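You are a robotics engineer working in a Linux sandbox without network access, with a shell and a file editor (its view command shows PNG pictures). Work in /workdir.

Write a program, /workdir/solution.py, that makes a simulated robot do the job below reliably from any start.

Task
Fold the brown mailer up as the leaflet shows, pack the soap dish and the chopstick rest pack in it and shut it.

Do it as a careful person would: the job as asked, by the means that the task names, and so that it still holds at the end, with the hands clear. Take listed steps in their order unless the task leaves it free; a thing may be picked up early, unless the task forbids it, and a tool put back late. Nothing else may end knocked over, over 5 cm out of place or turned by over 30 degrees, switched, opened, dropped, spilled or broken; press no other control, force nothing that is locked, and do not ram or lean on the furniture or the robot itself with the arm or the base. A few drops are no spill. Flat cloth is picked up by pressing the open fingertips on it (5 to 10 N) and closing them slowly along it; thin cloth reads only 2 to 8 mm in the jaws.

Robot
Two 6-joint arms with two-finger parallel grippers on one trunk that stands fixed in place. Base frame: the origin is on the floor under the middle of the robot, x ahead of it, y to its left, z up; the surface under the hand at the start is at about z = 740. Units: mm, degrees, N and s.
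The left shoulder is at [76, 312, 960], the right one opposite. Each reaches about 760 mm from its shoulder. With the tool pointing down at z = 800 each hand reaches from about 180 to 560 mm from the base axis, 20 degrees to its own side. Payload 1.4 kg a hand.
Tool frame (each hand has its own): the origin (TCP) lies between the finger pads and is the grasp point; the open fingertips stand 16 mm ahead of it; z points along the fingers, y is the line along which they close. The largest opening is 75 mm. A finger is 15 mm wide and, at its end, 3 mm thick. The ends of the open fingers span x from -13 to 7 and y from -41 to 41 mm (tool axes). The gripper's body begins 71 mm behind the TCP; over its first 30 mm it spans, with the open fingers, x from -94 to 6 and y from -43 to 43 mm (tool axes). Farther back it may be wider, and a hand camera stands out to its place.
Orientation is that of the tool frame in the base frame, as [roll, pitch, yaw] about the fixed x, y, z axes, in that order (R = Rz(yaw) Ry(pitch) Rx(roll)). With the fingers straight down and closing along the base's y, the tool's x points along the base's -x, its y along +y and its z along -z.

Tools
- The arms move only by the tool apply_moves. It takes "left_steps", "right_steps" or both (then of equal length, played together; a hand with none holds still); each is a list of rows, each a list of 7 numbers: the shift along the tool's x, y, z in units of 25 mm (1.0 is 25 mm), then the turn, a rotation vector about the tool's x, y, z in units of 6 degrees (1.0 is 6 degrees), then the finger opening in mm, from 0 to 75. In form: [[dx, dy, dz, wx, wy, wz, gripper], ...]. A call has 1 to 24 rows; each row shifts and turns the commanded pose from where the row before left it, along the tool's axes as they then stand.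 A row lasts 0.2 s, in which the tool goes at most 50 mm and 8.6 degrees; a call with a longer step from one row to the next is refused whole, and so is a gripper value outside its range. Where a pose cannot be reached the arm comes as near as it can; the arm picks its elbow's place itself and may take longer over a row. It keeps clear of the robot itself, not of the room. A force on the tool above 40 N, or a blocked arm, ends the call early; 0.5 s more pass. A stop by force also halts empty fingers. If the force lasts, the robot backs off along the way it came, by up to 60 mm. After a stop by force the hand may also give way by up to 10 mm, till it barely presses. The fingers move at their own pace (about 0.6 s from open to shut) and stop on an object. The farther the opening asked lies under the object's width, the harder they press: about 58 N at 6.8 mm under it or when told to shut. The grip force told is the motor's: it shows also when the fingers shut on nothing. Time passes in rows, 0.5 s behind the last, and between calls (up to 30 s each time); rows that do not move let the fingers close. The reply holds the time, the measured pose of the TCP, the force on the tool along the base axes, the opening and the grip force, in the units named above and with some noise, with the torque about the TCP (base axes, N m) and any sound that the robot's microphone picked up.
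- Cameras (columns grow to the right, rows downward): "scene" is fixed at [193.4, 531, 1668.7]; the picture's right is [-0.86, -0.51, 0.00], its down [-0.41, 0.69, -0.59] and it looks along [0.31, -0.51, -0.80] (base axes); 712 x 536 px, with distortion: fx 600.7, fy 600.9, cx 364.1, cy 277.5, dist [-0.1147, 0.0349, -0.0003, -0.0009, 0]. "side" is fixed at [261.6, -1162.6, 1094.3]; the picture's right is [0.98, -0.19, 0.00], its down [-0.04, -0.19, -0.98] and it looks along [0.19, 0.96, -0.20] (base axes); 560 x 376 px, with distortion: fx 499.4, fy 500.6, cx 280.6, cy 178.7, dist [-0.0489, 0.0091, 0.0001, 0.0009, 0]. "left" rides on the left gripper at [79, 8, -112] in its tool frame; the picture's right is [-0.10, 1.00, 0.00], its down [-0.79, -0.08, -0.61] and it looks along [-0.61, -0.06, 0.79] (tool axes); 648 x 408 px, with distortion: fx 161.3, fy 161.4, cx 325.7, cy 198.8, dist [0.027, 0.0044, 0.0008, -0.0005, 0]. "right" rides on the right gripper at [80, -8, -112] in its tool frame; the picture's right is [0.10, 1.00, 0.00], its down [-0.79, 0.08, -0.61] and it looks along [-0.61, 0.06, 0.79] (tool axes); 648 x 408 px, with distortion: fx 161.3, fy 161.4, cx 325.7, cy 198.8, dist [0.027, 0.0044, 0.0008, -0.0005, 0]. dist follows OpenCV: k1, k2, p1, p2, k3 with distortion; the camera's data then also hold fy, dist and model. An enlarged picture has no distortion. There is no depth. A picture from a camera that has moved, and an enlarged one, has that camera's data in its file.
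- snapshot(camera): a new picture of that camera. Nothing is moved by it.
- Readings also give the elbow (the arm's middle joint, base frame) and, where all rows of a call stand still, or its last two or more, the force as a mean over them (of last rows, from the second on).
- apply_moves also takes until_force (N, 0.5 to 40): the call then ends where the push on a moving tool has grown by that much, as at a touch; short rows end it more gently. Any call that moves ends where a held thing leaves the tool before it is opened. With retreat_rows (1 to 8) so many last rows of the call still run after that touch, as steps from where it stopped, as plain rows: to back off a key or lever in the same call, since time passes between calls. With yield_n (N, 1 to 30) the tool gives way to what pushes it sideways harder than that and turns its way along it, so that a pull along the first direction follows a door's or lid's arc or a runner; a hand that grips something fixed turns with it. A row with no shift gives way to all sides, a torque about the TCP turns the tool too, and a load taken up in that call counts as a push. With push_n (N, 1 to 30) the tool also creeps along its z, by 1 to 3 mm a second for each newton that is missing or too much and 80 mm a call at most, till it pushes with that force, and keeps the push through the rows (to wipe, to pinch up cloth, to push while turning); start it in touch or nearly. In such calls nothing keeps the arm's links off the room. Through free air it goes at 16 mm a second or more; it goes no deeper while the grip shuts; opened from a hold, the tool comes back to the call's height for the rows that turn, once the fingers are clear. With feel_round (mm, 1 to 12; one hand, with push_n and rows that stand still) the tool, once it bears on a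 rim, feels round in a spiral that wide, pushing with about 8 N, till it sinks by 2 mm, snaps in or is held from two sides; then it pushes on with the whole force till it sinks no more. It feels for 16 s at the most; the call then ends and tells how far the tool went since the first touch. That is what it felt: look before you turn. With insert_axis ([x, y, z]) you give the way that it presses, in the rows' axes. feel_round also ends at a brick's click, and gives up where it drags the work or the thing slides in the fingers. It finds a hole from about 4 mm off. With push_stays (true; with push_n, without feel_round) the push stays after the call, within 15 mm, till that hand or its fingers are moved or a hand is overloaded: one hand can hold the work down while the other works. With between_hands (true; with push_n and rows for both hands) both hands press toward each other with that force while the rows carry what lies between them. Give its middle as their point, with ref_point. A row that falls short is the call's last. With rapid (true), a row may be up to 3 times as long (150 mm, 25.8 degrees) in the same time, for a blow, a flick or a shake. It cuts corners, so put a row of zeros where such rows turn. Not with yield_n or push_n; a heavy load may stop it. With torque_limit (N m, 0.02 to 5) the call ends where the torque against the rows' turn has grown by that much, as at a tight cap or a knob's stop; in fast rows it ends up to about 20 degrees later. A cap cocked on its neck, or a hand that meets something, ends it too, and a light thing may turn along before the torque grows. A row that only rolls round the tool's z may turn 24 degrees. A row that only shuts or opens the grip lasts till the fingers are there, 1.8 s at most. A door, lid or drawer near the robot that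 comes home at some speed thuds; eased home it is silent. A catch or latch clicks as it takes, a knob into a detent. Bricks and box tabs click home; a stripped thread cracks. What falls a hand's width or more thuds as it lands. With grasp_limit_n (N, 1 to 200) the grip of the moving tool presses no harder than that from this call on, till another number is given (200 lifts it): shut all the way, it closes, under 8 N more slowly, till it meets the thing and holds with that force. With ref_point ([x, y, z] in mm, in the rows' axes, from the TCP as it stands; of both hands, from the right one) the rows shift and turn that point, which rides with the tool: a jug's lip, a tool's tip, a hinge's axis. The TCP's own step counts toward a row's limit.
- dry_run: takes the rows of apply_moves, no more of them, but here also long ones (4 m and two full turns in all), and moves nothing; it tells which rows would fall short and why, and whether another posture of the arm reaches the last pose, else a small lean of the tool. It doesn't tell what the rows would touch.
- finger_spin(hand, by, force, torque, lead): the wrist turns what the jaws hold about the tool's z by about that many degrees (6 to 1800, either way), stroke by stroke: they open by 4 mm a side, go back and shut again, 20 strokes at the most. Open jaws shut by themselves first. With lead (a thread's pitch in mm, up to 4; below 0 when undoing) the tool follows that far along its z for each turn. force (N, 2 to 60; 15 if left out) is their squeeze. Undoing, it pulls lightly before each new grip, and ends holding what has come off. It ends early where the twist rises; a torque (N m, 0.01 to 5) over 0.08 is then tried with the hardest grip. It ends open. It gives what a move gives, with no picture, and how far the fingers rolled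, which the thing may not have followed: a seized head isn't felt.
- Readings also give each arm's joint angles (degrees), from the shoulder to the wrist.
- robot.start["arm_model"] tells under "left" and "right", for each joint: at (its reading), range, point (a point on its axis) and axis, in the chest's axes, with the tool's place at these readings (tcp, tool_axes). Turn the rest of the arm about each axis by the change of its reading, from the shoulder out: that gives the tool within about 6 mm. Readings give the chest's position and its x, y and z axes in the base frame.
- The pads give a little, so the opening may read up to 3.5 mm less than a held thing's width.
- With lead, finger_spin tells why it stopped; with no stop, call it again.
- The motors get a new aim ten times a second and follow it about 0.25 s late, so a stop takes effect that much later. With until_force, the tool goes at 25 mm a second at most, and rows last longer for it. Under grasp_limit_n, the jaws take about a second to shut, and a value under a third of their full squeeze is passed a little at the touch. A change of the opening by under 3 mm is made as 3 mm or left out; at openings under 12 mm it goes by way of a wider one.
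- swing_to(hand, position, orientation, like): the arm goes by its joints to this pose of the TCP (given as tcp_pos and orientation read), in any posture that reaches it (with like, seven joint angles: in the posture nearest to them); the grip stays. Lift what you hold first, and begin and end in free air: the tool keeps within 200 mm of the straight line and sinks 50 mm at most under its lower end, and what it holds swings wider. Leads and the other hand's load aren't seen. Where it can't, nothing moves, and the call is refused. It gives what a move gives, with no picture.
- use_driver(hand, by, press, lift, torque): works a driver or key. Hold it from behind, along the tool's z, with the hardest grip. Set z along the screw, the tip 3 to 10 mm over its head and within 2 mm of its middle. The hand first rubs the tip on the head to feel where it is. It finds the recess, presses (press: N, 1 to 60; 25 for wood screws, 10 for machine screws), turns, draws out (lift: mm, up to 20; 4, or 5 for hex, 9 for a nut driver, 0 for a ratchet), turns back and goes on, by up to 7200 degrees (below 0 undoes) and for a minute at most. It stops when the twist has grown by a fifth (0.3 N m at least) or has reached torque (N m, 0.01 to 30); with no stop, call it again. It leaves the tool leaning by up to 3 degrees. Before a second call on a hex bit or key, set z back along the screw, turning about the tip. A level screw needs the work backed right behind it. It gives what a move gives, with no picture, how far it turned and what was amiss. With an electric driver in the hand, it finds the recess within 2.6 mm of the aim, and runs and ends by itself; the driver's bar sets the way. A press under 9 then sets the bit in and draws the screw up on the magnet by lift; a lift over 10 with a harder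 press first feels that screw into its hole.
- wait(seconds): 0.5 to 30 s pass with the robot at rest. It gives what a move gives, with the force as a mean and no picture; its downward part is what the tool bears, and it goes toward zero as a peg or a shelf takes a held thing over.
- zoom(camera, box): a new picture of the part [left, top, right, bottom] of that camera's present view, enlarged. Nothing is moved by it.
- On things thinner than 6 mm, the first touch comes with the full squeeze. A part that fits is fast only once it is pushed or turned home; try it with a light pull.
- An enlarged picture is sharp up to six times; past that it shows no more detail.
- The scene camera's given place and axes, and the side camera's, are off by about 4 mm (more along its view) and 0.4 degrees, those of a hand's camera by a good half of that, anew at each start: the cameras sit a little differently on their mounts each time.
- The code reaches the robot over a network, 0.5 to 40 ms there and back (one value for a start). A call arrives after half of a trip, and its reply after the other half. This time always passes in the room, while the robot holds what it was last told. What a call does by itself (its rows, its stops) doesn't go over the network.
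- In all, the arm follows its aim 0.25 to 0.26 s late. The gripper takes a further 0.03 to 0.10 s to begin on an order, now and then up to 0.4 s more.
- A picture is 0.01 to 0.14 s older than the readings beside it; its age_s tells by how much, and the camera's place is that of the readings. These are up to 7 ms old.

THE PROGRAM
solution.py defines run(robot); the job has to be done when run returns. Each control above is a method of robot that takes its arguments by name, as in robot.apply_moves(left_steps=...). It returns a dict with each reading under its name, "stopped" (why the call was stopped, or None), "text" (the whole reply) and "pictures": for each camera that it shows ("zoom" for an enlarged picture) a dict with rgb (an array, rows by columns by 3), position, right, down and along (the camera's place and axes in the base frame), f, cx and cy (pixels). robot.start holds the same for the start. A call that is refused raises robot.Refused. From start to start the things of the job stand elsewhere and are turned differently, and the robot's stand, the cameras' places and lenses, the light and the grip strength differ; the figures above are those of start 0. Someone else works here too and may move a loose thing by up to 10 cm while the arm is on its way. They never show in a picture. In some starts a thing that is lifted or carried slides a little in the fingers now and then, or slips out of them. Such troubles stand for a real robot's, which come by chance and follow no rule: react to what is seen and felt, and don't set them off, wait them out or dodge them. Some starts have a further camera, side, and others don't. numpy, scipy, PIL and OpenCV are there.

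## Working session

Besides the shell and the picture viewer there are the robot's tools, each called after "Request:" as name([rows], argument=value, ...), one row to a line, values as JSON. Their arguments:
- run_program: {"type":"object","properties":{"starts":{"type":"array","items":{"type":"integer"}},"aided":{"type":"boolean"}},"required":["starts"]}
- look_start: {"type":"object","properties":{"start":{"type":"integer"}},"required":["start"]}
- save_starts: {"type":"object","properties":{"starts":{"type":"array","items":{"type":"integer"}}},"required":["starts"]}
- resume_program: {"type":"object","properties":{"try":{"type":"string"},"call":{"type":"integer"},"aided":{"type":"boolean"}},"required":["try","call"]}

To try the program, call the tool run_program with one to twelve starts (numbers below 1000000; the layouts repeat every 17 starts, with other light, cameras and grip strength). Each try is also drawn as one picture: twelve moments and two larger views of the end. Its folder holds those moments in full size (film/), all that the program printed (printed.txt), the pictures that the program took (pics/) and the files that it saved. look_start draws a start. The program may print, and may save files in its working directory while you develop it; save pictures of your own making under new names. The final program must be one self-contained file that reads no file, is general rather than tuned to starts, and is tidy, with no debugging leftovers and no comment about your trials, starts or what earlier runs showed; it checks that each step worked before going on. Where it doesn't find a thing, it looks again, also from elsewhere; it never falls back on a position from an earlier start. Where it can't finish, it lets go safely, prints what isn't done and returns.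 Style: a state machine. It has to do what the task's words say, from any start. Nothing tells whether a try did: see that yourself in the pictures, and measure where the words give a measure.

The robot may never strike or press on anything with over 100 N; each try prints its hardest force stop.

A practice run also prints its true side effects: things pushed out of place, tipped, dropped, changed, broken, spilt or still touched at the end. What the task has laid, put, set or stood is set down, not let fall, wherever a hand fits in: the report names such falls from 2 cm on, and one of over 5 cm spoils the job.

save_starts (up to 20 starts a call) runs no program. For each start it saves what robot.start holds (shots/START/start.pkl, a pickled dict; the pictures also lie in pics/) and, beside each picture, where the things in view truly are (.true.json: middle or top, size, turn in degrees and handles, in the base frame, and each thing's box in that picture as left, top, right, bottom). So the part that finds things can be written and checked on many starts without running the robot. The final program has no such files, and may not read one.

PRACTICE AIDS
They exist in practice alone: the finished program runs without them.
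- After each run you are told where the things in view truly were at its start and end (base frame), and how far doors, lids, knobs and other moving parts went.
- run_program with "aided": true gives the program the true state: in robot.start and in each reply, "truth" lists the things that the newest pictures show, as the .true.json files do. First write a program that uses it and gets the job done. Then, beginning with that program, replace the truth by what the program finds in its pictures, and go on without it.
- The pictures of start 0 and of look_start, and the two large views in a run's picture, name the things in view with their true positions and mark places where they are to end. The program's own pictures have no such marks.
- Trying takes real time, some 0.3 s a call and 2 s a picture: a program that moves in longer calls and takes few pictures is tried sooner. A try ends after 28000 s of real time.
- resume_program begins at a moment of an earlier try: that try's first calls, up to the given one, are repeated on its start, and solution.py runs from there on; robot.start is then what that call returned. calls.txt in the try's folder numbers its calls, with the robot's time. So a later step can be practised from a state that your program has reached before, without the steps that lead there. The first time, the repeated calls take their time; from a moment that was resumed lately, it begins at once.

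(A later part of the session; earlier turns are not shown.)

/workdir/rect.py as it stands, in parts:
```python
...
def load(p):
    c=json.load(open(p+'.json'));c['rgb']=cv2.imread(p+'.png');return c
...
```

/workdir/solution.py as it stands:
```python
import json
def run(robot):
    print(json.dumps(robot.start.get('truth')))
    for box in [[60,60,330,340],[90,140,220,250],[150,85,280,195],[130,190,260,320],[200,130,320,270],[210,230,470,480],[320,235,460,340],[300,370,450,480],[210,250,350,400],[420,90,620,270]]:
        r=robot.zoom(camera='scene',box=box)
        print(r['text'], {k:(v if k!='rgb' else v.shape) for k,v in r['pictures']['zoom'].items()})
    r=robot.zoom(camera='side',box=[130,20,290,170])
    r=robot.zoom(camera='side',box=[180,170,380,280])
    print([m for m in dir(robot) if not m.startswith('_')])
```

View /workdir/pics/r.png

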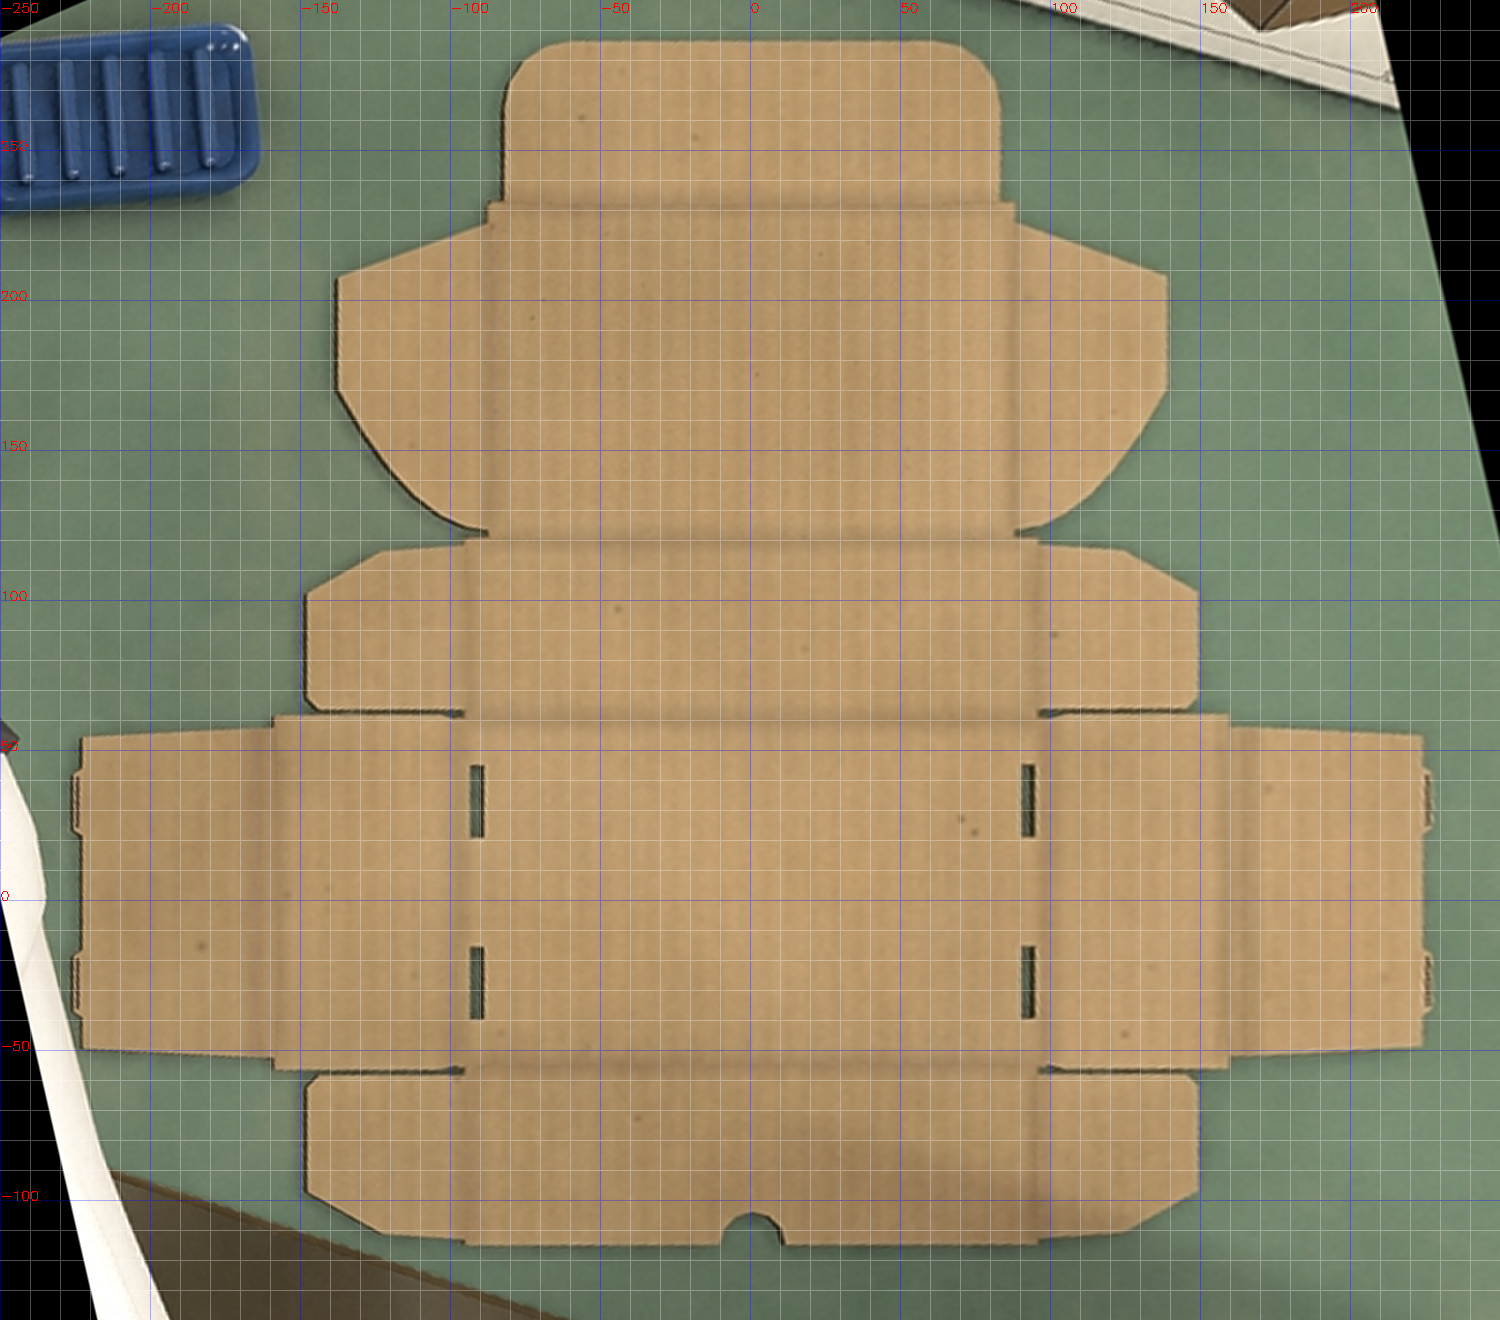

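```bash
mkdir -p /workdir/src /workdir/exp && cd /workdir && cat > src/base.py <<'E'
import math
import time

import cv2
import numpy as np
from scipy import ndimage, optimize
from scipy.spatial.transform import Rotation

HANDS = ("left", "right")
X, Y, Z = np.eye(3)


def vec(*a):
    return np.array(a, float)


def unit(v):
    v = np.asarray(v, float)
    return v / np.linalg.norm(v)


def rot(axis, deg):
    return cv2.Rodrigues(unit(axis) * math.radians(deg))[0]


def rotvec(R):
    """Rotation vector of R in degrees."""
    return np.degrees(Rotation.from_matrix(R).as_rotvec())


def from_rotvec(w):
    return cv2.Rodrigues(np.radians(np.asarray(w, float)))[0]


def frame(R=None, p=(0, 0, 0)):
    T = np.eye(4)
    if R is not None:
        T[:3, :3] = R
    T[:3, 3] = p
    return T


def inv(T):
    return frame(T[:3, :3].T, -T[:3, :3].T @ T[:3, 3])


def apply(T, pts):
    return np.asarray(pts, float) @ T[:3, :3].T + T[:3, 3]


def about(point, axis, deg):
    R = rot(axis, deg)
    return frame(R, np.asarray(point, float) - R @ point)


def blend(A, B, s):
    R = A[:3, :3] @ from_rotvec(s * rotvec(A[:3, :3].T @ B[:3, :3]))
    return frame(R, A[:3, 3] + s * (B[:3, 3] - A[:3, 3]))


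class Kinematics:
    """Forward and inverse kinematics of one arm, from the model that the robot gives."""

    USED = [0, 1, 3, 4, 5, 6]

    def __init__(self, start, hand):
        m = start["arm_model"][hand]
        chest = frame(np.array(start["chest axes"], float).T, start["chest position"])
        self.at = np.array(m["at"])[self.USED]
        self.range = np.array(m["range"])[self.USED]
        self.points = apply(chest, np.array(m["point"])[self.USED])
        self.axes = np.array([unit(chest[:3, :3] @ m["axis"][i]) for i in self.USED])
        R = Rotation.from_matrix(chest[:3, :3] @ np.array(m["tool_axes"]).T).as_matrix()
        self.tool = frame(R, apply(chest, m["tcp"]))

    def chain(self, q):
        T, points, axes = np.eye(4), [], []
        for p, a, d in zip(self.points, self.axes, q - self.at):
            points.append(apply(T, p))
            axes.append(T[:3, :3] @ a)
            T = T @ about(p, a, d)
        return T @ self.tool, np.array(points), np.array(axes)

    def jacobian(self, q):
        """Tool pose, and its change (mm, degrees) for each degree of each joint."""
        T, points, axes = self.chain(q)
        return T, np.vstack([np.radians(np.cross(axes, T[:3, 3] - points)).T, axes.T])

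    def solve(self, T, q=None):
        """Joint angles for a pose, and the degrees left to the nearest limit (below 0: out of reach)."""
        q = np.array(self.at if q is None else q, float)
        w = vec(1, 1, 1, 4, 4, 4)
        for _ in range(60):
            now, J = self.jacobian(q)
            e = np.r_[T[:3, 3] - now[:3, 3], rotvec(T[:3, :3] @ now[:3, :3].T)] * w
            if np.linalg.norm(e) < 0.05:
                return q, float(np.min(np.minimum(q - self.range[:, 0], self.range[:, 1] - q)))
            J = J * w[:, None]
            dq = np.linalg.solve(J.T @ J + 0.01 * np.eye(6), J.T @ e)
            q = q + dq * min(1.0, 15 / np.abs(dq).max())
            q[2] = max(q[2], -3.0)
        return q, -99.0
E
cat > exp/dev0.py <<'E'
import pickle
LOG=[]
def read_pose(r,h):
    return frame(Rotation.from_euler('xyz',r[h+'_orientation'],degrees=True).as_matrix(),r[h+'_tcp_pos'])
DOWN=np.diag([-1.,1,-1])
class Rig:
    def __init__(s,robot):
        s.robot=robot; s.r=robot.start
        s.cmd={h:read_pose(s.r,h) for h in HANDS}; s.grip={h:75. for h in HANDS}
    def log(s,tag,r):
        LOG.append(dict(tag=tag,cmd={h:s.cmd[h].copy() for h in HANDS},r=r))
    def go(s,tag='',speed=30,hold=0,**kw):
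        tg={h:kw.pop(h) for h in HANDS if h in kw}
        n=max(max(int(np.ceil(np.linalg.norm(T[:3,3]-s.cmd[h][:3,3])/speed)),int(np.ceil(np.linalg.norm(rotvec(s.cmd[h][:3,:3].T@T[:3,:3]))/7)),1) for h,T in tg.items())
        rows={}
        for h,T in tg.items():
            A=s.cmd[h];P=A;rr=[]
            for i in range(1,n+1):
                N=blend(A,T,i/n);D=inv(P)@N;P=N
                rr.append([*(D[:3,3]/25),*(rotvec(D[:3,:3])/6),s.grip[h]])
            rr+=[[0,0,0,0,0,0,s.grip[h]]]*hold
            rows[h]=[[float(x) for x in q] for q in rr];s.cmd[h]=T
        for k in range(0,n+hold,24):
            s.r=s.robot.apply_moves(**{h+'_steps':rows[h][k:k+24] for h in rows},**kw)
        s.log(tag,s.r)
        for h in tg:
            M=read_pose(s.r,h)
            print(tag,h[0],'t',s.r['time'],'p',np.round(M[:3,3],1),'err',np.round(M[:3,3]-s.cmd[h][:3,3],1),np.round(rotvec(M[:3,:3]@s.cmd[h][:3,:3].T),1),'F',s.r[h+'_ft_force'],s.r['stopped'] or '')
        return s.r
    def snap(s,cam,tag=''):
        r=s.robot.snapshot(camera=cam); s.log('snap '+cam+' '+tag,r); return r
def save():
    pickle.dump(LOG,open('log.pkl','wb'))
E
cat > exp/e1.py <<'E'
def run(robot):
    g=Rig(robot); g.log('start',robot.start)
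    try:
        t0=time.time()
        g.go('a',right=frame(DOWN,(350,-150,900)))
        print(g.r['text'],list(g.r['pictures']),time.time()-t0)
        for i in range(3): g.go('hold',right=g.cmd['right'])
        for i in range(4): g.go('x+2',right=frame(None,(2,0,0))@g.cmd['right'])
        for i in range(4): g.go('x-2',right=frame(None,(-2,0,0))@g.cmd['right'])
        for i in range(4): g.go('z+2',right=frame(None,(0,0,2))@g.cmd['right'])
        for i in range(4): g.go('z-2',right=frame(None,(0,0,-2))@g.cmd['right'])
        print(time.time()-t0)
        for h,sg in (('right',1),('left',-1)):
            g.grip[h]=0
            for p,yaw,tilt,roll in [((420,0,880),0,0,0),((420,0,820),40,0,0),((460,60,820),40,20,0),((460,60,800),40,40,0),((400,40,800),40,20,-40),((400,40,800),40,20,50),((500,0,820),30,20,0),((350,-50,830),30,0,0),((420,0,820),40,0,0)]:
                p=vec(*p); 
                if h=='left': p[1]=100-p[1]
                R=rot(Z,sg*yaw)@rot(Y,-tilt)@rot(Z,sg*roll)@DOWN
                g.go('pose',hold=1,**{h:frame(R,p)})
                r=g.snap(h); 
                g.snap('scene')
            print(r['text'],list(r))
            g.go('park',**{h:frame(DOWN,(320,-sg*300,950))})
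        print(time.time()-t0)
        g.go('above',right=frame(DOWN,(400,-200,800)))
        g.go('touch',speed=5,right=frame(DOWN,(400,-200,730)),until_force=4)
        print(g.r['text'])
        for i in range(2): g.go('hold',right=g.cmd['right'])
        for i in range(4): g.go('z-3',right=frame(None,(0,0,-3))@g.cmd['right'])
        for i in range(3): g.go('x+4',right=frame(None,(4,0,0))@g.cmd['right'])
        g.go('up',right=frame(None,(0,0,60))@g.cmd['right'])
    finally: save()
E
cat src/base.py exp/dev0.py exp/e1.py > solution.py
```

```text
(no output)
```

Request:
run_program(starts=[0], aided=true)

```text
start 0: the program ran to its end; ended at 70 s after 88 calls; force stops 0; side effects: none; picture: runs/003_start0/film.png
truly, at the start (base frame, mm): brown mailer middle [444.0, 57.0, 741.0], turned -72.0 degrees; soap dish middle [617.0, 342.0, 749.0], turned -66.0 degrees; brown mailer inside top [448.0, 58.0, 743.0], turned -72.0 degrees; chopstick rest pack middle [515.0, -277.0, 748.0], turned -124.0 degrees; brown mailer right front ear middle [400.0, -85.0, 741.0], turned to -0.0 degrees (shut 90.0, open 0.0); brown mailer front wall middle [362.0, 29.0, 741.0], turned to 0.0 degrees (shut 90.0, open 0.0); brown mailer right outer wall middle [485.0, -65.0, 741.0], turned to -0.0 degrees (shut 90.0, open 0.0); brown mailer right wall top middle [495.0, -97.0, 741.0], turned to 0.0 degrees (shut 90.0, open 0.0); brown mailer right inner wall middle [506.0, -128.0, 741.0], turned to 0.0 degrees (shut 90.0, open 0.0); brown mailer left front ear middle [325.0, 144.0, 741.0], turned to -0.0 degrees (shut 90.0, open 0.0); brown mailer right back ear middle [564.0, -30.0, 741.0], turned to 0.0 degrees (shut 90.0, open 0.0); brown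 mailer back wall middle [528.0, 84.0, 741.0], turned to -0.0 degrees (shut 90.0, open 0.0); brown mailer left outer wall middle [404.0, 179.0, 741.0], turned to -0.0 degrees (shut 90.0, open 0.0); brown mailer left inner wall middle [383.0, 241.0, 741.0], turned to 0.0 degrees (shut 90.0, open 0.0); brown mailer left wall top middle [393.0, 210.0, 741.0], turned to 0.0 degrees (shut 90.0, open 0.0); brown mailer right lid wing middle [644.0, 8.0, 741.0], turned to 0.0 degrees (shut 90.0, open 0.0)
truly, at the end (base frame, mm): brown mailer middle [444.0, 57.0, 741.0], turned -72.0 degrees; soap dish middle [617.0, 342.0, 749.0], turned -66.0 degrees; brown mailer inside top [448.0, 58.0, 743.0], turned -72.0 degrees; chopstick rest pack middle [515.0, -277.0, 748.0], turned -124.0 degrees; brown mailer right front ear middle [400.0, -85.0, 741.0], turned to -0.0 degrees (shut 90.0, open 0.0); brown mailer right inner wall middle [506.0, -128.0, 741.0], turned to 0.0 degrees (shut 90.0, open 0.0); brown mailer right wall top middle [495.0, -97.0, 741.0], turned to 0.0 degrees (shut 90.0, open 0.0); brown mailer right outer wall middle [485.0, -65.0, 741.0], turned to -0.0 degrees (shut 90.0, open 0.0); brown mailer left inner wall middle [383.0, 241.0, 741.0], turned to 0.0 degrees (shut 90.0, open 0.0); brown mailer right back ear middle [564.0, -30.0, 741.0], turned to 0.0 degrees (shut 90.0, open 0.0); brown mailer left wall top middle [393.0, 210.0, 741.0], turned to 0.0 degrees (shut 90.0, open 0.0); brown mailer front wall middle [362.0, 29.0, 741.0], turned to 0.0 degrees (shut 90.0, open 0.0); brown mailer left outer wall middle [404.0, 179.0, 741.0], turned to -0.0 degrees (shut 90.0, open 0.0); brown mailer left front ear middle [325.0, 144.0, 741.0], turned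 to -0.0 degrees (shut 90.0, open 0.0); brown mailer left back ear middle [488.0, 198.0, 741.0], turned to 0.0 degrees (shut 90.0, open 0.0); brown mailer back wall middle [528.0, 84.0, 741.0], turned to -0.0 degrees (shut 90.0, open 0.0)
truly, parts that move: brown mailer right front ear turns from 90 (shut) to 0 (open) degrees: -0 at the start, -0 to -0 on the way, -0 at the end; brown mailer front wall turns from 90 (shut) to 0 (open) degrees: 0 at the start, 0 to 0 on the way, 0 at the end; brown mailer right outer wall turns from 90 (shut) to 0 (open) degrees: -0 at the start, -0 to -0 on the way, -0 at the end; brown mailer right wall top turns from 90 (shut) to 0 (open) degrees: 0 at the start, 0 to 0 on the way, 0 at the end; brown mailer right inner wall turns from 90 (shut) to 0 (open) degrees: 0 at the start, 0 to 0 on the way, 0 at the end; brown mailer left front ear turns from 90 (shut) to 0 (open) degrees: -0 at the start, -0 to -0 on the way, -0 at the end; brown mailer right back ear turns from 90 (shut) to 0 (open) degrees: 0 at the start, 0 to 0 on the way, 0 at the end; brown mailer back wall turns from 90 (shut) to 0 (open) degrees: -0 at the start, -0 to -0 on the way, -0 at the end
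ose l t 55.9 p [422.9  97.9 820.8] err [ 2.9 -2.1  0.8] [-0.3 -0.2  0.6] F [-1.8, 1.6, 0.4] 
taken ['stopped', 'text', 'taken', 'truth', 'pictures']
park l t 58.2 p [319.3 298.1 948.2] err [-0.7 -1.9 -1.8] [ 0.3 -0.2 -0.1] F [2.5, -0.4, 1.5] 
46.609875440597534
above r t 60.2 p [ 399.7 -199.2  803. ] err [-0.3  0.8  3. ] [0.1 0.1 0.1] F [-3.4, -0.4, -0.3] 
touch r t 63.0 p [ 398.9 -199.9  756.2] err [-1.1  0.1 26.2] [ 0.1  0.1 -0.1] F [-0.5, -0.2, -1.1] stopped in row 12 (right hand): the force on the tool changed by as much as was asked; the commanded pose now lies on the row's line, as far along as the tool got
time: 63.0
left_tcp_pos: [319.6, 298.1, 948.0]
left_orientation: [179.7, 0.2, 179.9]
left_ft_force: [-0.9, 0.4, -0.1]
left_wrist_torque: [-0.03, 0.02, 0.02]
left_grip_width: 0.0
left_grasp_force: 44.2
left_joint angles: [0.5, 7.1, 0.0, 104.3, 68.4, 90.3, 0.4]
left_elbow: [113.0, 300.0, 1222.1]
right_tcp_pos: [398.9, -199.9, 756.2]
right_orientation: [179.9, -0.1, 179.9]
right_ft_force: [-0.5, -0.2, -1.1]
right_wrist_torque: [0.03, 0.01, 0.0]
right_grip_width: 0.0
right_grasp_force: 41.3
right_joint angles: [14.6, 42.7, 0.0, 99.7, 37.7, 89.9, 14.7]
right_elbow: [253.1, -249.9, 1154.4]
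right joints allow a turn about the tool's z of: [100.0, -140.0]
chest position: [0.0, -0.1, 959.9]
chest axes: [[1.0, 0.0, 0.0], [0.0, 1.0, 0.0], [0.0, 0.0, 1.0]]
stopped in row 12 (right hand): the force on the tool changed by as much as was asked; the commanded pose now lies on the row's line, as far along as the tool got
hold r t 63.7 p [ 399.  -199.8  756.1] err [-1.   0.2 26.1] [ 0.1  0.1 -0.1] F [0.8, -0.3, 0.4] 
hold r t 64.5 p [ 399.  -199.8  756.1] err [-1.   0.2 26.1] [ 0.1  0.1 -0.1] F [0.1, 0.5, 0.4] 
z-3 r t 65.2 p [ 398.7 -199.2  755.7] err [-1.3  0.8 28.7] [0.1 0.  0. ] F [0.1, -1.2, 3.1] 
z-3 r t 65.9 p [ 398.7 -199.3  755.7] err [-1.3  0.7 31.7] [0.1 0.  0. ] F [0.6, -1.0, 3.1] 
z-3 r t 66.6 p [ 398.8 -199.4  755.4] err [-1.2  0.6 34.4] [ 0.1 -0.  -0.1] F [-2.2, -1.3, 5.6] 
z-3 r t 67.3 p [ 399.1 -200.3  755.3] err [-0.9 -0.3 37.3] [ 0.1 -0.  -0.1] F [-1.3, -0.3, 6.1] 
x+4 r t 68.1 p [ 399.5 -200.3  755.4] err [-4.5 -0.3 37.4] [-0.1  0.7 -0.2] F [-2.4, 0.3, 5.3] 
x+4 r t 68.8 p [ 400.1 -200.8  755.4] err [-7.9 -0.8 37.4] [-0.3  1.6 -0.1] F [-4.1, -0.1, 6.1] 
x+4 r t 69.5 p [ 400.4 -200.7  755.6] err [-11.6  -0.7  37.6] [-0.4  2.2 -0.2] F [-3.1, -1.3, 6.6] 
up r t 70.4 p [ 411.6 -200.   801.2] err [-0.4  0.  23.2] [ 0.1  0.1 -0.1] F [0.2, 0.9, -1.4]
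```

```bash
cd /workdir; grep -v '^left_\|^right_\|^chest' runs/003_start0/printed.txt | head -48 | cut -c1-200; du -sh runs/003_start0; ls runs/003_start0; df -h . | tail -1
```

```text
a r t 1.2 p [ 349.7 -149.9  902.1] err [-0.3  0.1  2.1] [ 0.1 -0.4  0. ] F [0.5, 0.8, 1.9] 
time: 1.2
right joints allow a turn about the tool's z of: [90.0, -150.0]
hold r t 1.9 p [ 349.7 -149.8  902.3] err [-0.3  0.2  2.3] [ 0.1 -0.4  0. ] F [-0.1, 1.3, 0.7] 
hold r t 2.6 p [ 349.7 -149.8  902.3] err [-0.3  0.2  2.3] [ 0.1 -0.4  0. ] F [0.8, 0.1, 0.5] 
hold r t 3.3 p [ 349.7 -149.8  902.3] err [-0.3  0.2  2.3] [ 0.1 -0.4  0. ] F [0.8, -0.4, 1.1] 
x+2 r t 4.0 p [ 349.3 -150.   900.2] err [-2.7  0.   0.2] [-0.1 -0.   0. ] F [-1.7, -1.2, -0.3] 
x+2 r t 4.8 p [ 351.9 -148.9  900.8] err [-2.1  1.1  0.8] [-0.  -0.2 -0. ] F [-1.1, -0.3, -0.8] 
x+2 r t 5.5 p [ 354.5 -149.8  901. ] err [-1.5  0.2  1. ] [-0.  -0.2 -0. ] F [-1.5, -0.6, 0.7] 
x+2 r t 6.2 p [ 357.5 -148.8  901.5] err [-0.5  1.2  1.5] [-0.  -0.2 -0. ] F [-1.7, -0.7, -0.2] 
x-2 r t 6.9 p [ 357.5 -148.5  901.5] err [1.5 1.5 1.5] [-0.  -0.3 -0. ] F [0.5, 0.9, -0.2] 
x-2 r t 7.7 p [ 354.9 -149.5  899.1] err [ 0.9  0.5 -0.9] [-0.2  0.1  0.1] F [1.1, 0.4, 0.9] 
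x-2 r t 8.4 p [ 352.4 -150.2  898.9] err [ 0.4 -0.2 -1.1] [-0.3  0.3  0.1] F [1.8, 0.4, -0.2] 
x-2 r t 9.1 p [ 350.4 -150.7  898.2] err [ 0.4 -0.7 -1.8] [-0.3  0.4  0.1] F [1.2, 0.8, -0.6] 
z+2 r t 9.8 p [ 350.7 -150.7  899.2] err [ 0.7 -0.7 -2.8] [-0.2  0.2  0.1] F [0.9, 0.8, 0.2] 
z+2 r t 10.6 p [ 350.5 -152.   901.5] err [ 0.5 -2.  -2.5] [-0.2  0.1 -0.1] F [3.1, 1.4, -0.1] 
z+2 r t 11.3 p [ 349.5 -150.8  902.1] err [-0.5 -0.8 -3.9] [-0.2  0.2  0.1] F [1.1, 0.6, -0.5] 
z+2 r t 12.0 p [ 348.  -151.9  903.7] err [-2.  -1.9 -4.3] [-0.3  0.5  0.1] F [0.6, -1.1, -1.2] 
z-2 r t 12.7 p [ 348.5 -151.7  903.6] err [-1.5 -1.7 -2.4] [-0.3  0.4  0. ] F [0.4, -0.4, -0.2] 
z-2 r t 13.5 p [ 349.4 -151.5  903.5] err [-0.6 -1.5 -0.5] [-0.2  0.2  0. ] F [-0.3, -0.7, -0.2] 
z-2 r t 14.2 p [ 350.2 -151.1  903.1] err [ 0.2 -1.1  1.1] [-0.1  0.  -0. ] F [-0.7, 0.1, 0.4] 
z-2 r t 14.9 p [ 350.5 -150.8  901.7] err [ 0.5 -0.8  1.7] [-0.1 -0.1 -0. ] F [-0.2, -0.9, -0.2] 
7.98723840713501
pose r t 16.8 p [418.1  -1.4 885.8] err [-1.9 -1.4  5.8] [ 0.5 -0.6  0.1] F [0.5, 1.5, 1.0] 
pose r t 18.8 p [421.5  -2.3 823.1] err [ 1.5 -2.3  3.1] [ 0.1 -0.3 -0.3] F [-1.3, 0.2, 0.1] 
pose r t 20.2 p [459.6  58.9 817.9] err [-0.4 -1.1 -2.1] [-0.   0.4  0.1] F [1.6, 1.3, -0.6] 
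pose r t 21.5 p [459.7  60.7 797.7] err [-0.3  0.7 -2.3] [-0.3  0.7 -0.1] F [1.3, 1.4, -0.9] 
pose r t 23.7 p [399.7  39.9 796.6] err [-0.3 -0.1 -3.4] [-0.2 -0.   0.3] F [-0.8, 0.1, 0.1] 
pose r t 27.1 p [399.7  38.8 797. ] err [-0.3 -1.2 -3. ] [-0.2  0.5 -0.3] F [-0.3, -0.6, 0.2] 
pose r t 29.7 p [ 5.000e+02 -5.000e-01  8.209e+02] err [ 0.  -0.5  0.9] [ 0.  -0.2  0.4] F [-2.2, -1.3, 0.5] 
pose r t 31.6 p [350.  -48.9 829.1] err [ 0.   1.1 -0.9] [-0.2  0.1 -0.3] F [2.8, 1.9, -0.9] 
pose r t 33.0 p [422.2   2.6 821.7] err [2.2 2.6 1.7] [ 0.2 -0.4 -0.3] F [1.9, 1.3, -0.2] 
taken ['stopped', 'text', 'taken', 'truth', 'pictures']
park r t 36.0 p [ 321.2 -298.5  950.5] err [1.2 1.5 0.5] [ 0.   0.1 -0.1] F [1.4, -0.4, -1.2] 
pose l t 39.7 p [420.  100.6 880.5] err [0.  0.6 0.5] [-0.5 -0.1 -0.2] F [-1.3, 0.9, -0.2] 
pose l t 41.7 p [420.  100.5 822.2] err [0.  0.5 2.2] [-0.1 -0.2  0.4] F [-1.5, 1.5, 0.5] 
pose l t 43.1 p [459.8  40.5 818. ] err [-0.2  0.5 -2. ] [0.6 0.4 0.1] F [1.6, -1.0, -0.7] 
pose l t 44.4 p [460.7  40.4 798.3] err [ 0.7  0.4 -1.7] [0.7 0.2 0.1] F [0.7, -0.9, -0.1] 
pose l t 46.6 p [400.6  59.2 798.8] err [ 0.6 -0.8 -1.2] [ 0.2 -0.  -0.3] F [0.5, -0.6, -0.2] 
pose l t 50.0 p [400.   60.7 797. ] err [ 0.   0.7 -3. ] [0.3 0.5 0.2] F [0.9, -2.2, -0.4] 
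pose l t 52.5 p [500.6 100.2 819.8] err [ 0.6  0.2 -0.2] [ 0.1 -0.3 -0. ] F [-4.0, 1.9, 0.2] 
pose l t 54.5 p [350.3 147.2 829.6] err [ 0.3 -2.8 -0.4] [-0.3  0.3 -0.2] F [1.0, 0.4, 0.6] 
pose l t 55.9 p [422.9  97.9 820.8] err [ 2.9 -2.1  0.8] [-0.3 -0.2  0.6] F [-1.8, 1.6, 0.4] 
taken ['stopped', 'text', 'taken', 'truth', 'pictures']
park l t 58.2 p [319.3 298.1 948.2] err [-0.7 -1.9 -1.8] [ 0.3 -0.2 -0.1] F [2.5, -0.4, 1.5] 
46.609875440597534
above r t 60.2 p [ 399.7 -199.2  803. ] err [-0.3  0.8  3. ] [0.1 0.1 0.1] F [-3.4, -0.4, -0.3] 
touch r t 63.0 p [ 398.9 -199.9  756.2] err [-1.1  0.1 26.2] [ 0.1  0.1 -0.1] F [-0.5, -0.2, -1.1] stopped in row 12 (right hand): the force on the tool changed by as much as was asked; the commanded 
58M	runs/003_start0
calls.txt
film
film.png
log.pkl
pics
printed.txt
solution.py
/dev/vda        252G  1.5G   80G   2% /
```

View /workdir/runs/003_start0/film.png

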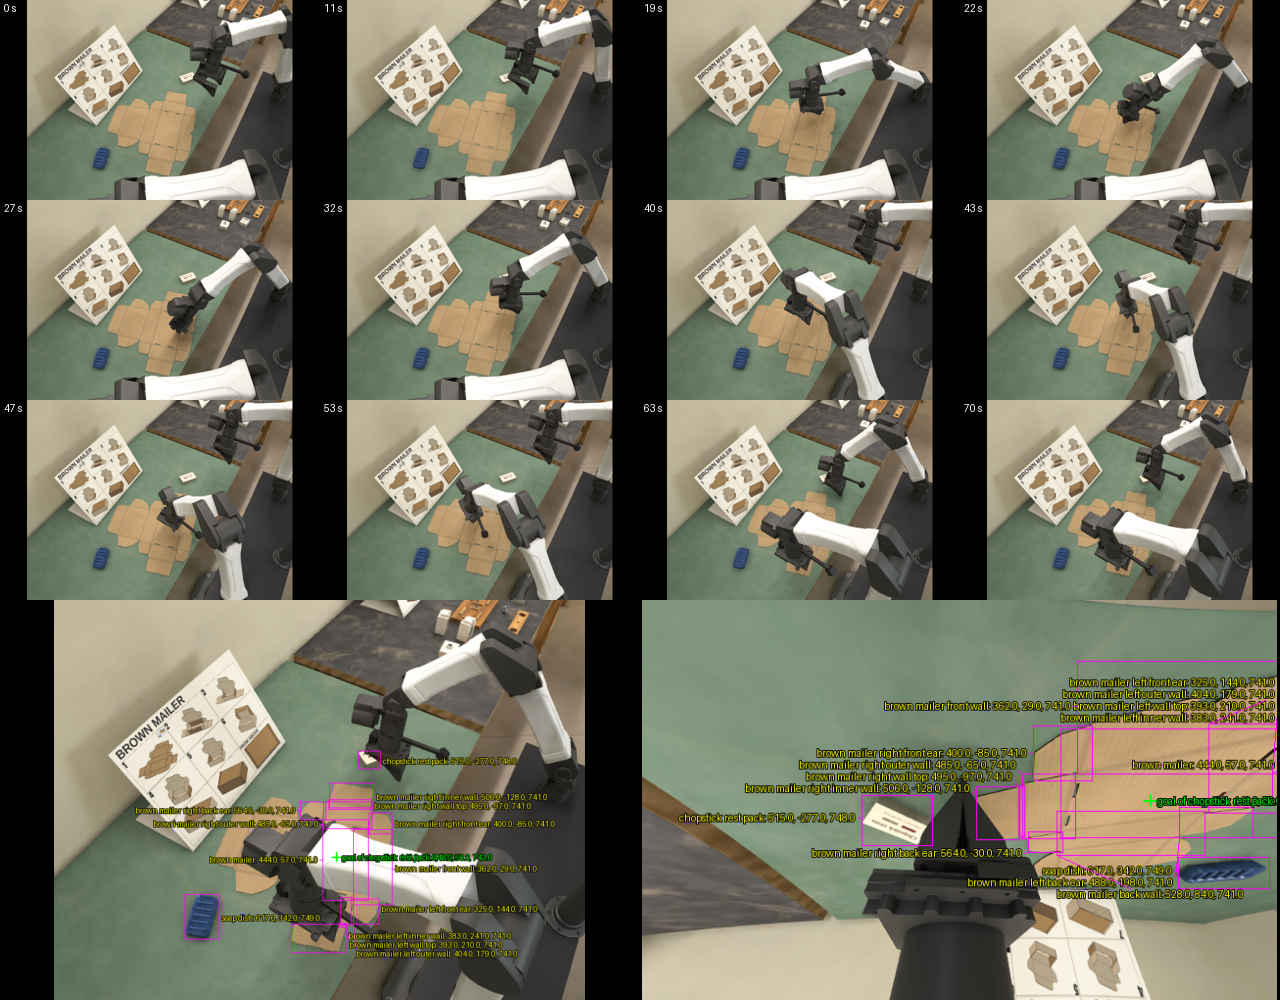

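```bash
cd /workdir && cat > src/model.py <<'E'


# The mailer, in its own frame: x along its length, y toward the lid, z up from the table.
CARD = 2.8


def mirrored(points):
    return [(-u, v) for u, v in reversed(points)]


def make_panels():
    """name -> (parent, a point on the crease, the crease's axis, outline on the flat blank)."""
    def both(half):
        return half + mirrored(half)

    notch = [(10.4 * math.sin(a), -117.5 + 10.4 * math.cos(a)) for a in np.radians([15, 52, 90])]
    panels = {
        "floor": (None, (0, 0), X, both([(98.3, -57.5), (98.3, 57.5)])),
        "front": ("floor", (0, -57.5), -X, both(notch + [(95.2, -117.5), (95.2, -57.5)])),
        "back": ("floor", (0, 57.5), X, both([(95.2, 57.5), (95.2, 117.6)])),
        "lid": ("back", (0, 117.6), X, both([(87.4, 117.6), (87.4, 229.6)])),
        "tuck": ("lid", (0, 229.3), X, both([(82.7, 229.6), (82.7, 261.5), (81.0, 270.0), (76.2, 277.1),
                                             (69.1, 281.8), (60.7, 283.5)])),
    }
    ear = [(95.2, 61.1), (144.6, 61.1), (148.6, 65.0), (148.6, 99.8), (123.9, 113.8), (95.2, 116.0)]
    tab = [(223.3, 19.6), (226.3, 21.6), (226.3, 39.0), (223.3, 41.0)]
    sides = {
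        "front_ear": ("front", 95.0, [(u, -v) for u, v in reversed(ear)]),
        "back_ear": ("back", 95.0, ear),
        "outer": ("floor", 98.3, [(98.3, -57.5), (103.5, -59.0), (158.6, -59.0),
                                  (158.6, 59.0), (103.5, 59.0), (98.3, 57.5)]),
        "top": ("outer", 158.3, [(158.6, -55.2), (165.0, -55.0), (165.0, 55.0), (158.6, 55.2)]),
        "inner": ("top", 165.0, [(165.0, -55.0), (223.3, -51.8)] + [(u, -v) for u, v in reversed(tab)] + tab
                  + [(223.3, 51.8), (165.0, 55.0)]),
        "wing": ("lid", 87.0, [(87.4, 120.9), (95.7, 122.3), (104.3, 126.3), (113.0, 133.0), (120.7, 141.6),
                               (129.0, 153.3), (138.3, 167.3), (138.3, 205.2), (87.4, 223.0)]),
    }
    for sign, tag in ((1, "R"), (-1, "L")):
        for name, (parent, u, outline) in sides.items():
            panels[name + tag] = (parent + tag if parent in sides else parent, (sign * u, 0), -sign * Y,
                                  outline if sign > 0 else mirrored(outline))
    return panels


PANELS = make_panels()
CREASES = [name for name in PANELS if name != "floor"]
SLOTS = [[(a * 89.6, b * 18.3), (a * 89.6, b * 42.3), (a * 94.2, b * 42.3), (a * 94.2, b * 18.3)][::a * b]
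         for a in (1, -1) for b in (1, -1)]


def panel_frames(angles):
    """For each panel, the motion that takes it from the flat blank to its folded place."""
    frames = {"floor": np.eye(4)}
    for name in CREASES:
        parent, point, axis, _ = PANELS[name]
        frames[name] = frames[parent] @ about(vec(*point, CARD / 2), axis, angles.get(name, 0.0))
    return frames


class View:
    """A picture with its camera."""

    def __init__(self, picture):
        self.rgb = np.ascontiguousarray(picture["rgb"], np.uint8)
        axes = np.array([picture["right"], picture["down"], picture["along"]], float).T
        self.pose = frame(Rotation.from_matrix(axes).as_matrix(), picture["position"])
        self.f = vec(picture["f"], picture.get("fy", picture["f"]))
        self.c = vec(picture["cx"], picture["cy"])
        self.dist = np.array(picture.get("dist", np.zeros(5)), float)
        self.size = vec(self.rgb.shape[1], self.rgb.shape[0])

    def distort(self, n):
        k1, k2, p1, p2, k3 = self.dist
        x, y = n[..., 0], n[..., 1]
        r = x * x + y * y
        g = 1 + r * (k1 + r * (k2 + r * k3))
        return np.stack([x * g + 2 * p1 * x * y + p2 * (r + 2 * x * x),
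                         y * g + p1 * (r + 2 * y * y) + 2 * p2 * x * y], -1)

    def pixels(self, local):
        """Pixels of points given in the camera's own frame."""
        return self.distort(local[..., :2] / np.maximum(local[..., 2:], 1.0)) * self.f + self.c

    def project(self, points):
        return self.pixels(apply(inv(self.pose), points))

    def rays(self, px):
        d = (np.asarray(px, float) - self.c) / self.f
        n = d.copy()
        for _ in range(25):
            n = n + 0.6 * (d - self.distort(n))
        return np.concatenate([n, np.ones_like(n[..., :1])], -1) @ self.pose[:3, :3].T

    def on_plane(self, px, z):
        r = self.rays(px)
        return self.pose[:3, 3] + r * ((z - self.pose[2, 3]) / r[..., 2:])
E
cat > tools.py <<'E'
import sys,pickle,json,glob
exec(open('/workdir/src/base.py').read()); exec(open('/workdir/src/model.py').read())
np.set_printoptions(suppress=True,precision=1,linewidth=200)
def draw(view,B,angles,s=1,col=(255,0,255)):
    im=cv2.resize(view.rgb,None,fx=s,fy=s,interpolation=cv2.INTER_CUBIC)
    F=panel_frames(angles)
    for n,(par,pt,ax,ol) in PANELS.items():
      for o in [ol]+(SLOTS if n=='floor' else []):
        o=np.array([(u,v,CARD) for u,v in o]);o=np.vstack([np.linspace(a,b,12) for a,b in zip(o,np.roll(o,-1,0))])
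        L=apply(inv(view.pose)@B@F[n],o);px=(view.pixels(L)+.5)*s-.5
        for a,b,za,zb in zip(px[:-1],px[1:],L[:-1,2],L[1:,2]):
            if min(za,zb)>5 and np.abs([a,b]).max()<4000: cv2.line(im,tuple((a*16).astype(int)),tuple((b*16).astype(int)),col,1,cv2.LINE_AA,4)
    return im
def sheet(ims,cols,path='/workdir/pics/m.png',scale=1,labels=None):
    ims=[cv2.resize(i,None,fx=scale,fy=scale,interpolation=cv2.INTER_AREA) if scale!=1 else i.copy() for i in ims]
    h=max(i.shape[0] for i in ims);w=max(i.shape[1] for i in ims);rows=-(-len(ims)//cols)
    W=np.zeros((h*rows,w*cols,3),np.uint8)
    for k,i in enumerate(ims):
        if labels:
            cv2.putText(i,str(labels[k]),(3,14),0,.5,(0,0,0),3);cv2.putText(i,str(labels[k]),(3,14),0,.5,(255,255,0),1)
        W[k//cols*h:k//cols*h+i.shape[0],k%cols*w:k%cols*w+i.shape[1]]=i
    cv2.imwrite(path,W[...,::-1])
def read_pose(r,h):
    return frame(Rotation.from_euler('xyz',r[h+'_orientation'],degrees=True).as_matrix(),r[h+'_tcp_pos'])
E
cat > a.py <<'E'
from tools import *
L=pickle.load(open('runs/003_start0/log.pkl','rb'))
B=frame(rot(Z,-72),(444,57,740))
ims=[]
for l in L:
    for c,p in l['r'].get('pictures',{}).items():
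        if c in HANDS and l['tag']!='start': ims.append(draw(View(p),B,{}))
sheet([ims[i] for i in (0,1,2,3,4,5,9,11,13)],3)
st=L[0]['r']
for h in HANDS:
    K=Kinematics(st,h)
    for l in L[20::6]:
        r=l['r']
        if 'time' in r:
            q=np.array(r[h+'_joint angles'])[K.USED];T=K.chain(q)[0];M=read_pose(r,h)
            print(h,q,T[:3,3]-M[:3,3],rotvec(T[:3,:3]@M[:3,:3].T),K.solve(l['cmd'][h],q)[0]-q)
E
python3 a.py
```

```text
left [-38.    4.3  94.7  80.2  91.  -37.9] [ 0.6 -0.4 -0. ] [ 0.1 -0.  -0. ] [-0.1  0.  -0.   0.1 -0.1 -0.1]
left [  0.5   7.1 104.4  68.4  90.3   0.4] [-0.5  0.  -0.5] [-0.   0.1 -0. ] [-0.5  0.2 -0.8  0.7 -0.3 -0.4]
left [  0.5   7.1 104.4  68.4  90.3   0.4] [-0.5  0.  -0.5] [-0.   0.1 -0. ] [-0.5  0.2 -0.8  0.7 -0.3 -0.4]
right [24.1 22.6 95.4 62.  90.1 24.1] [-0.4 -0.3 -0.4] [ 0.  0. -0.] [ 0.1  0.1  0.1 -0.2 -0.1  0.1]
right [14.6 42.7 99.7 37.7 89.9 14.7] [-0.2 -0.4  0.2] [-0.  0. -0.] [ 0.   3.9  0.2 -4.2  0.1 -0.1]
right [14.4 44.2 97.4 40.  89.9 14.5] [-0.1 -0.5  0.1] [-0. -0. -0.] [-0.1  5.4  0.  -7.   0.1 -0.2]
```

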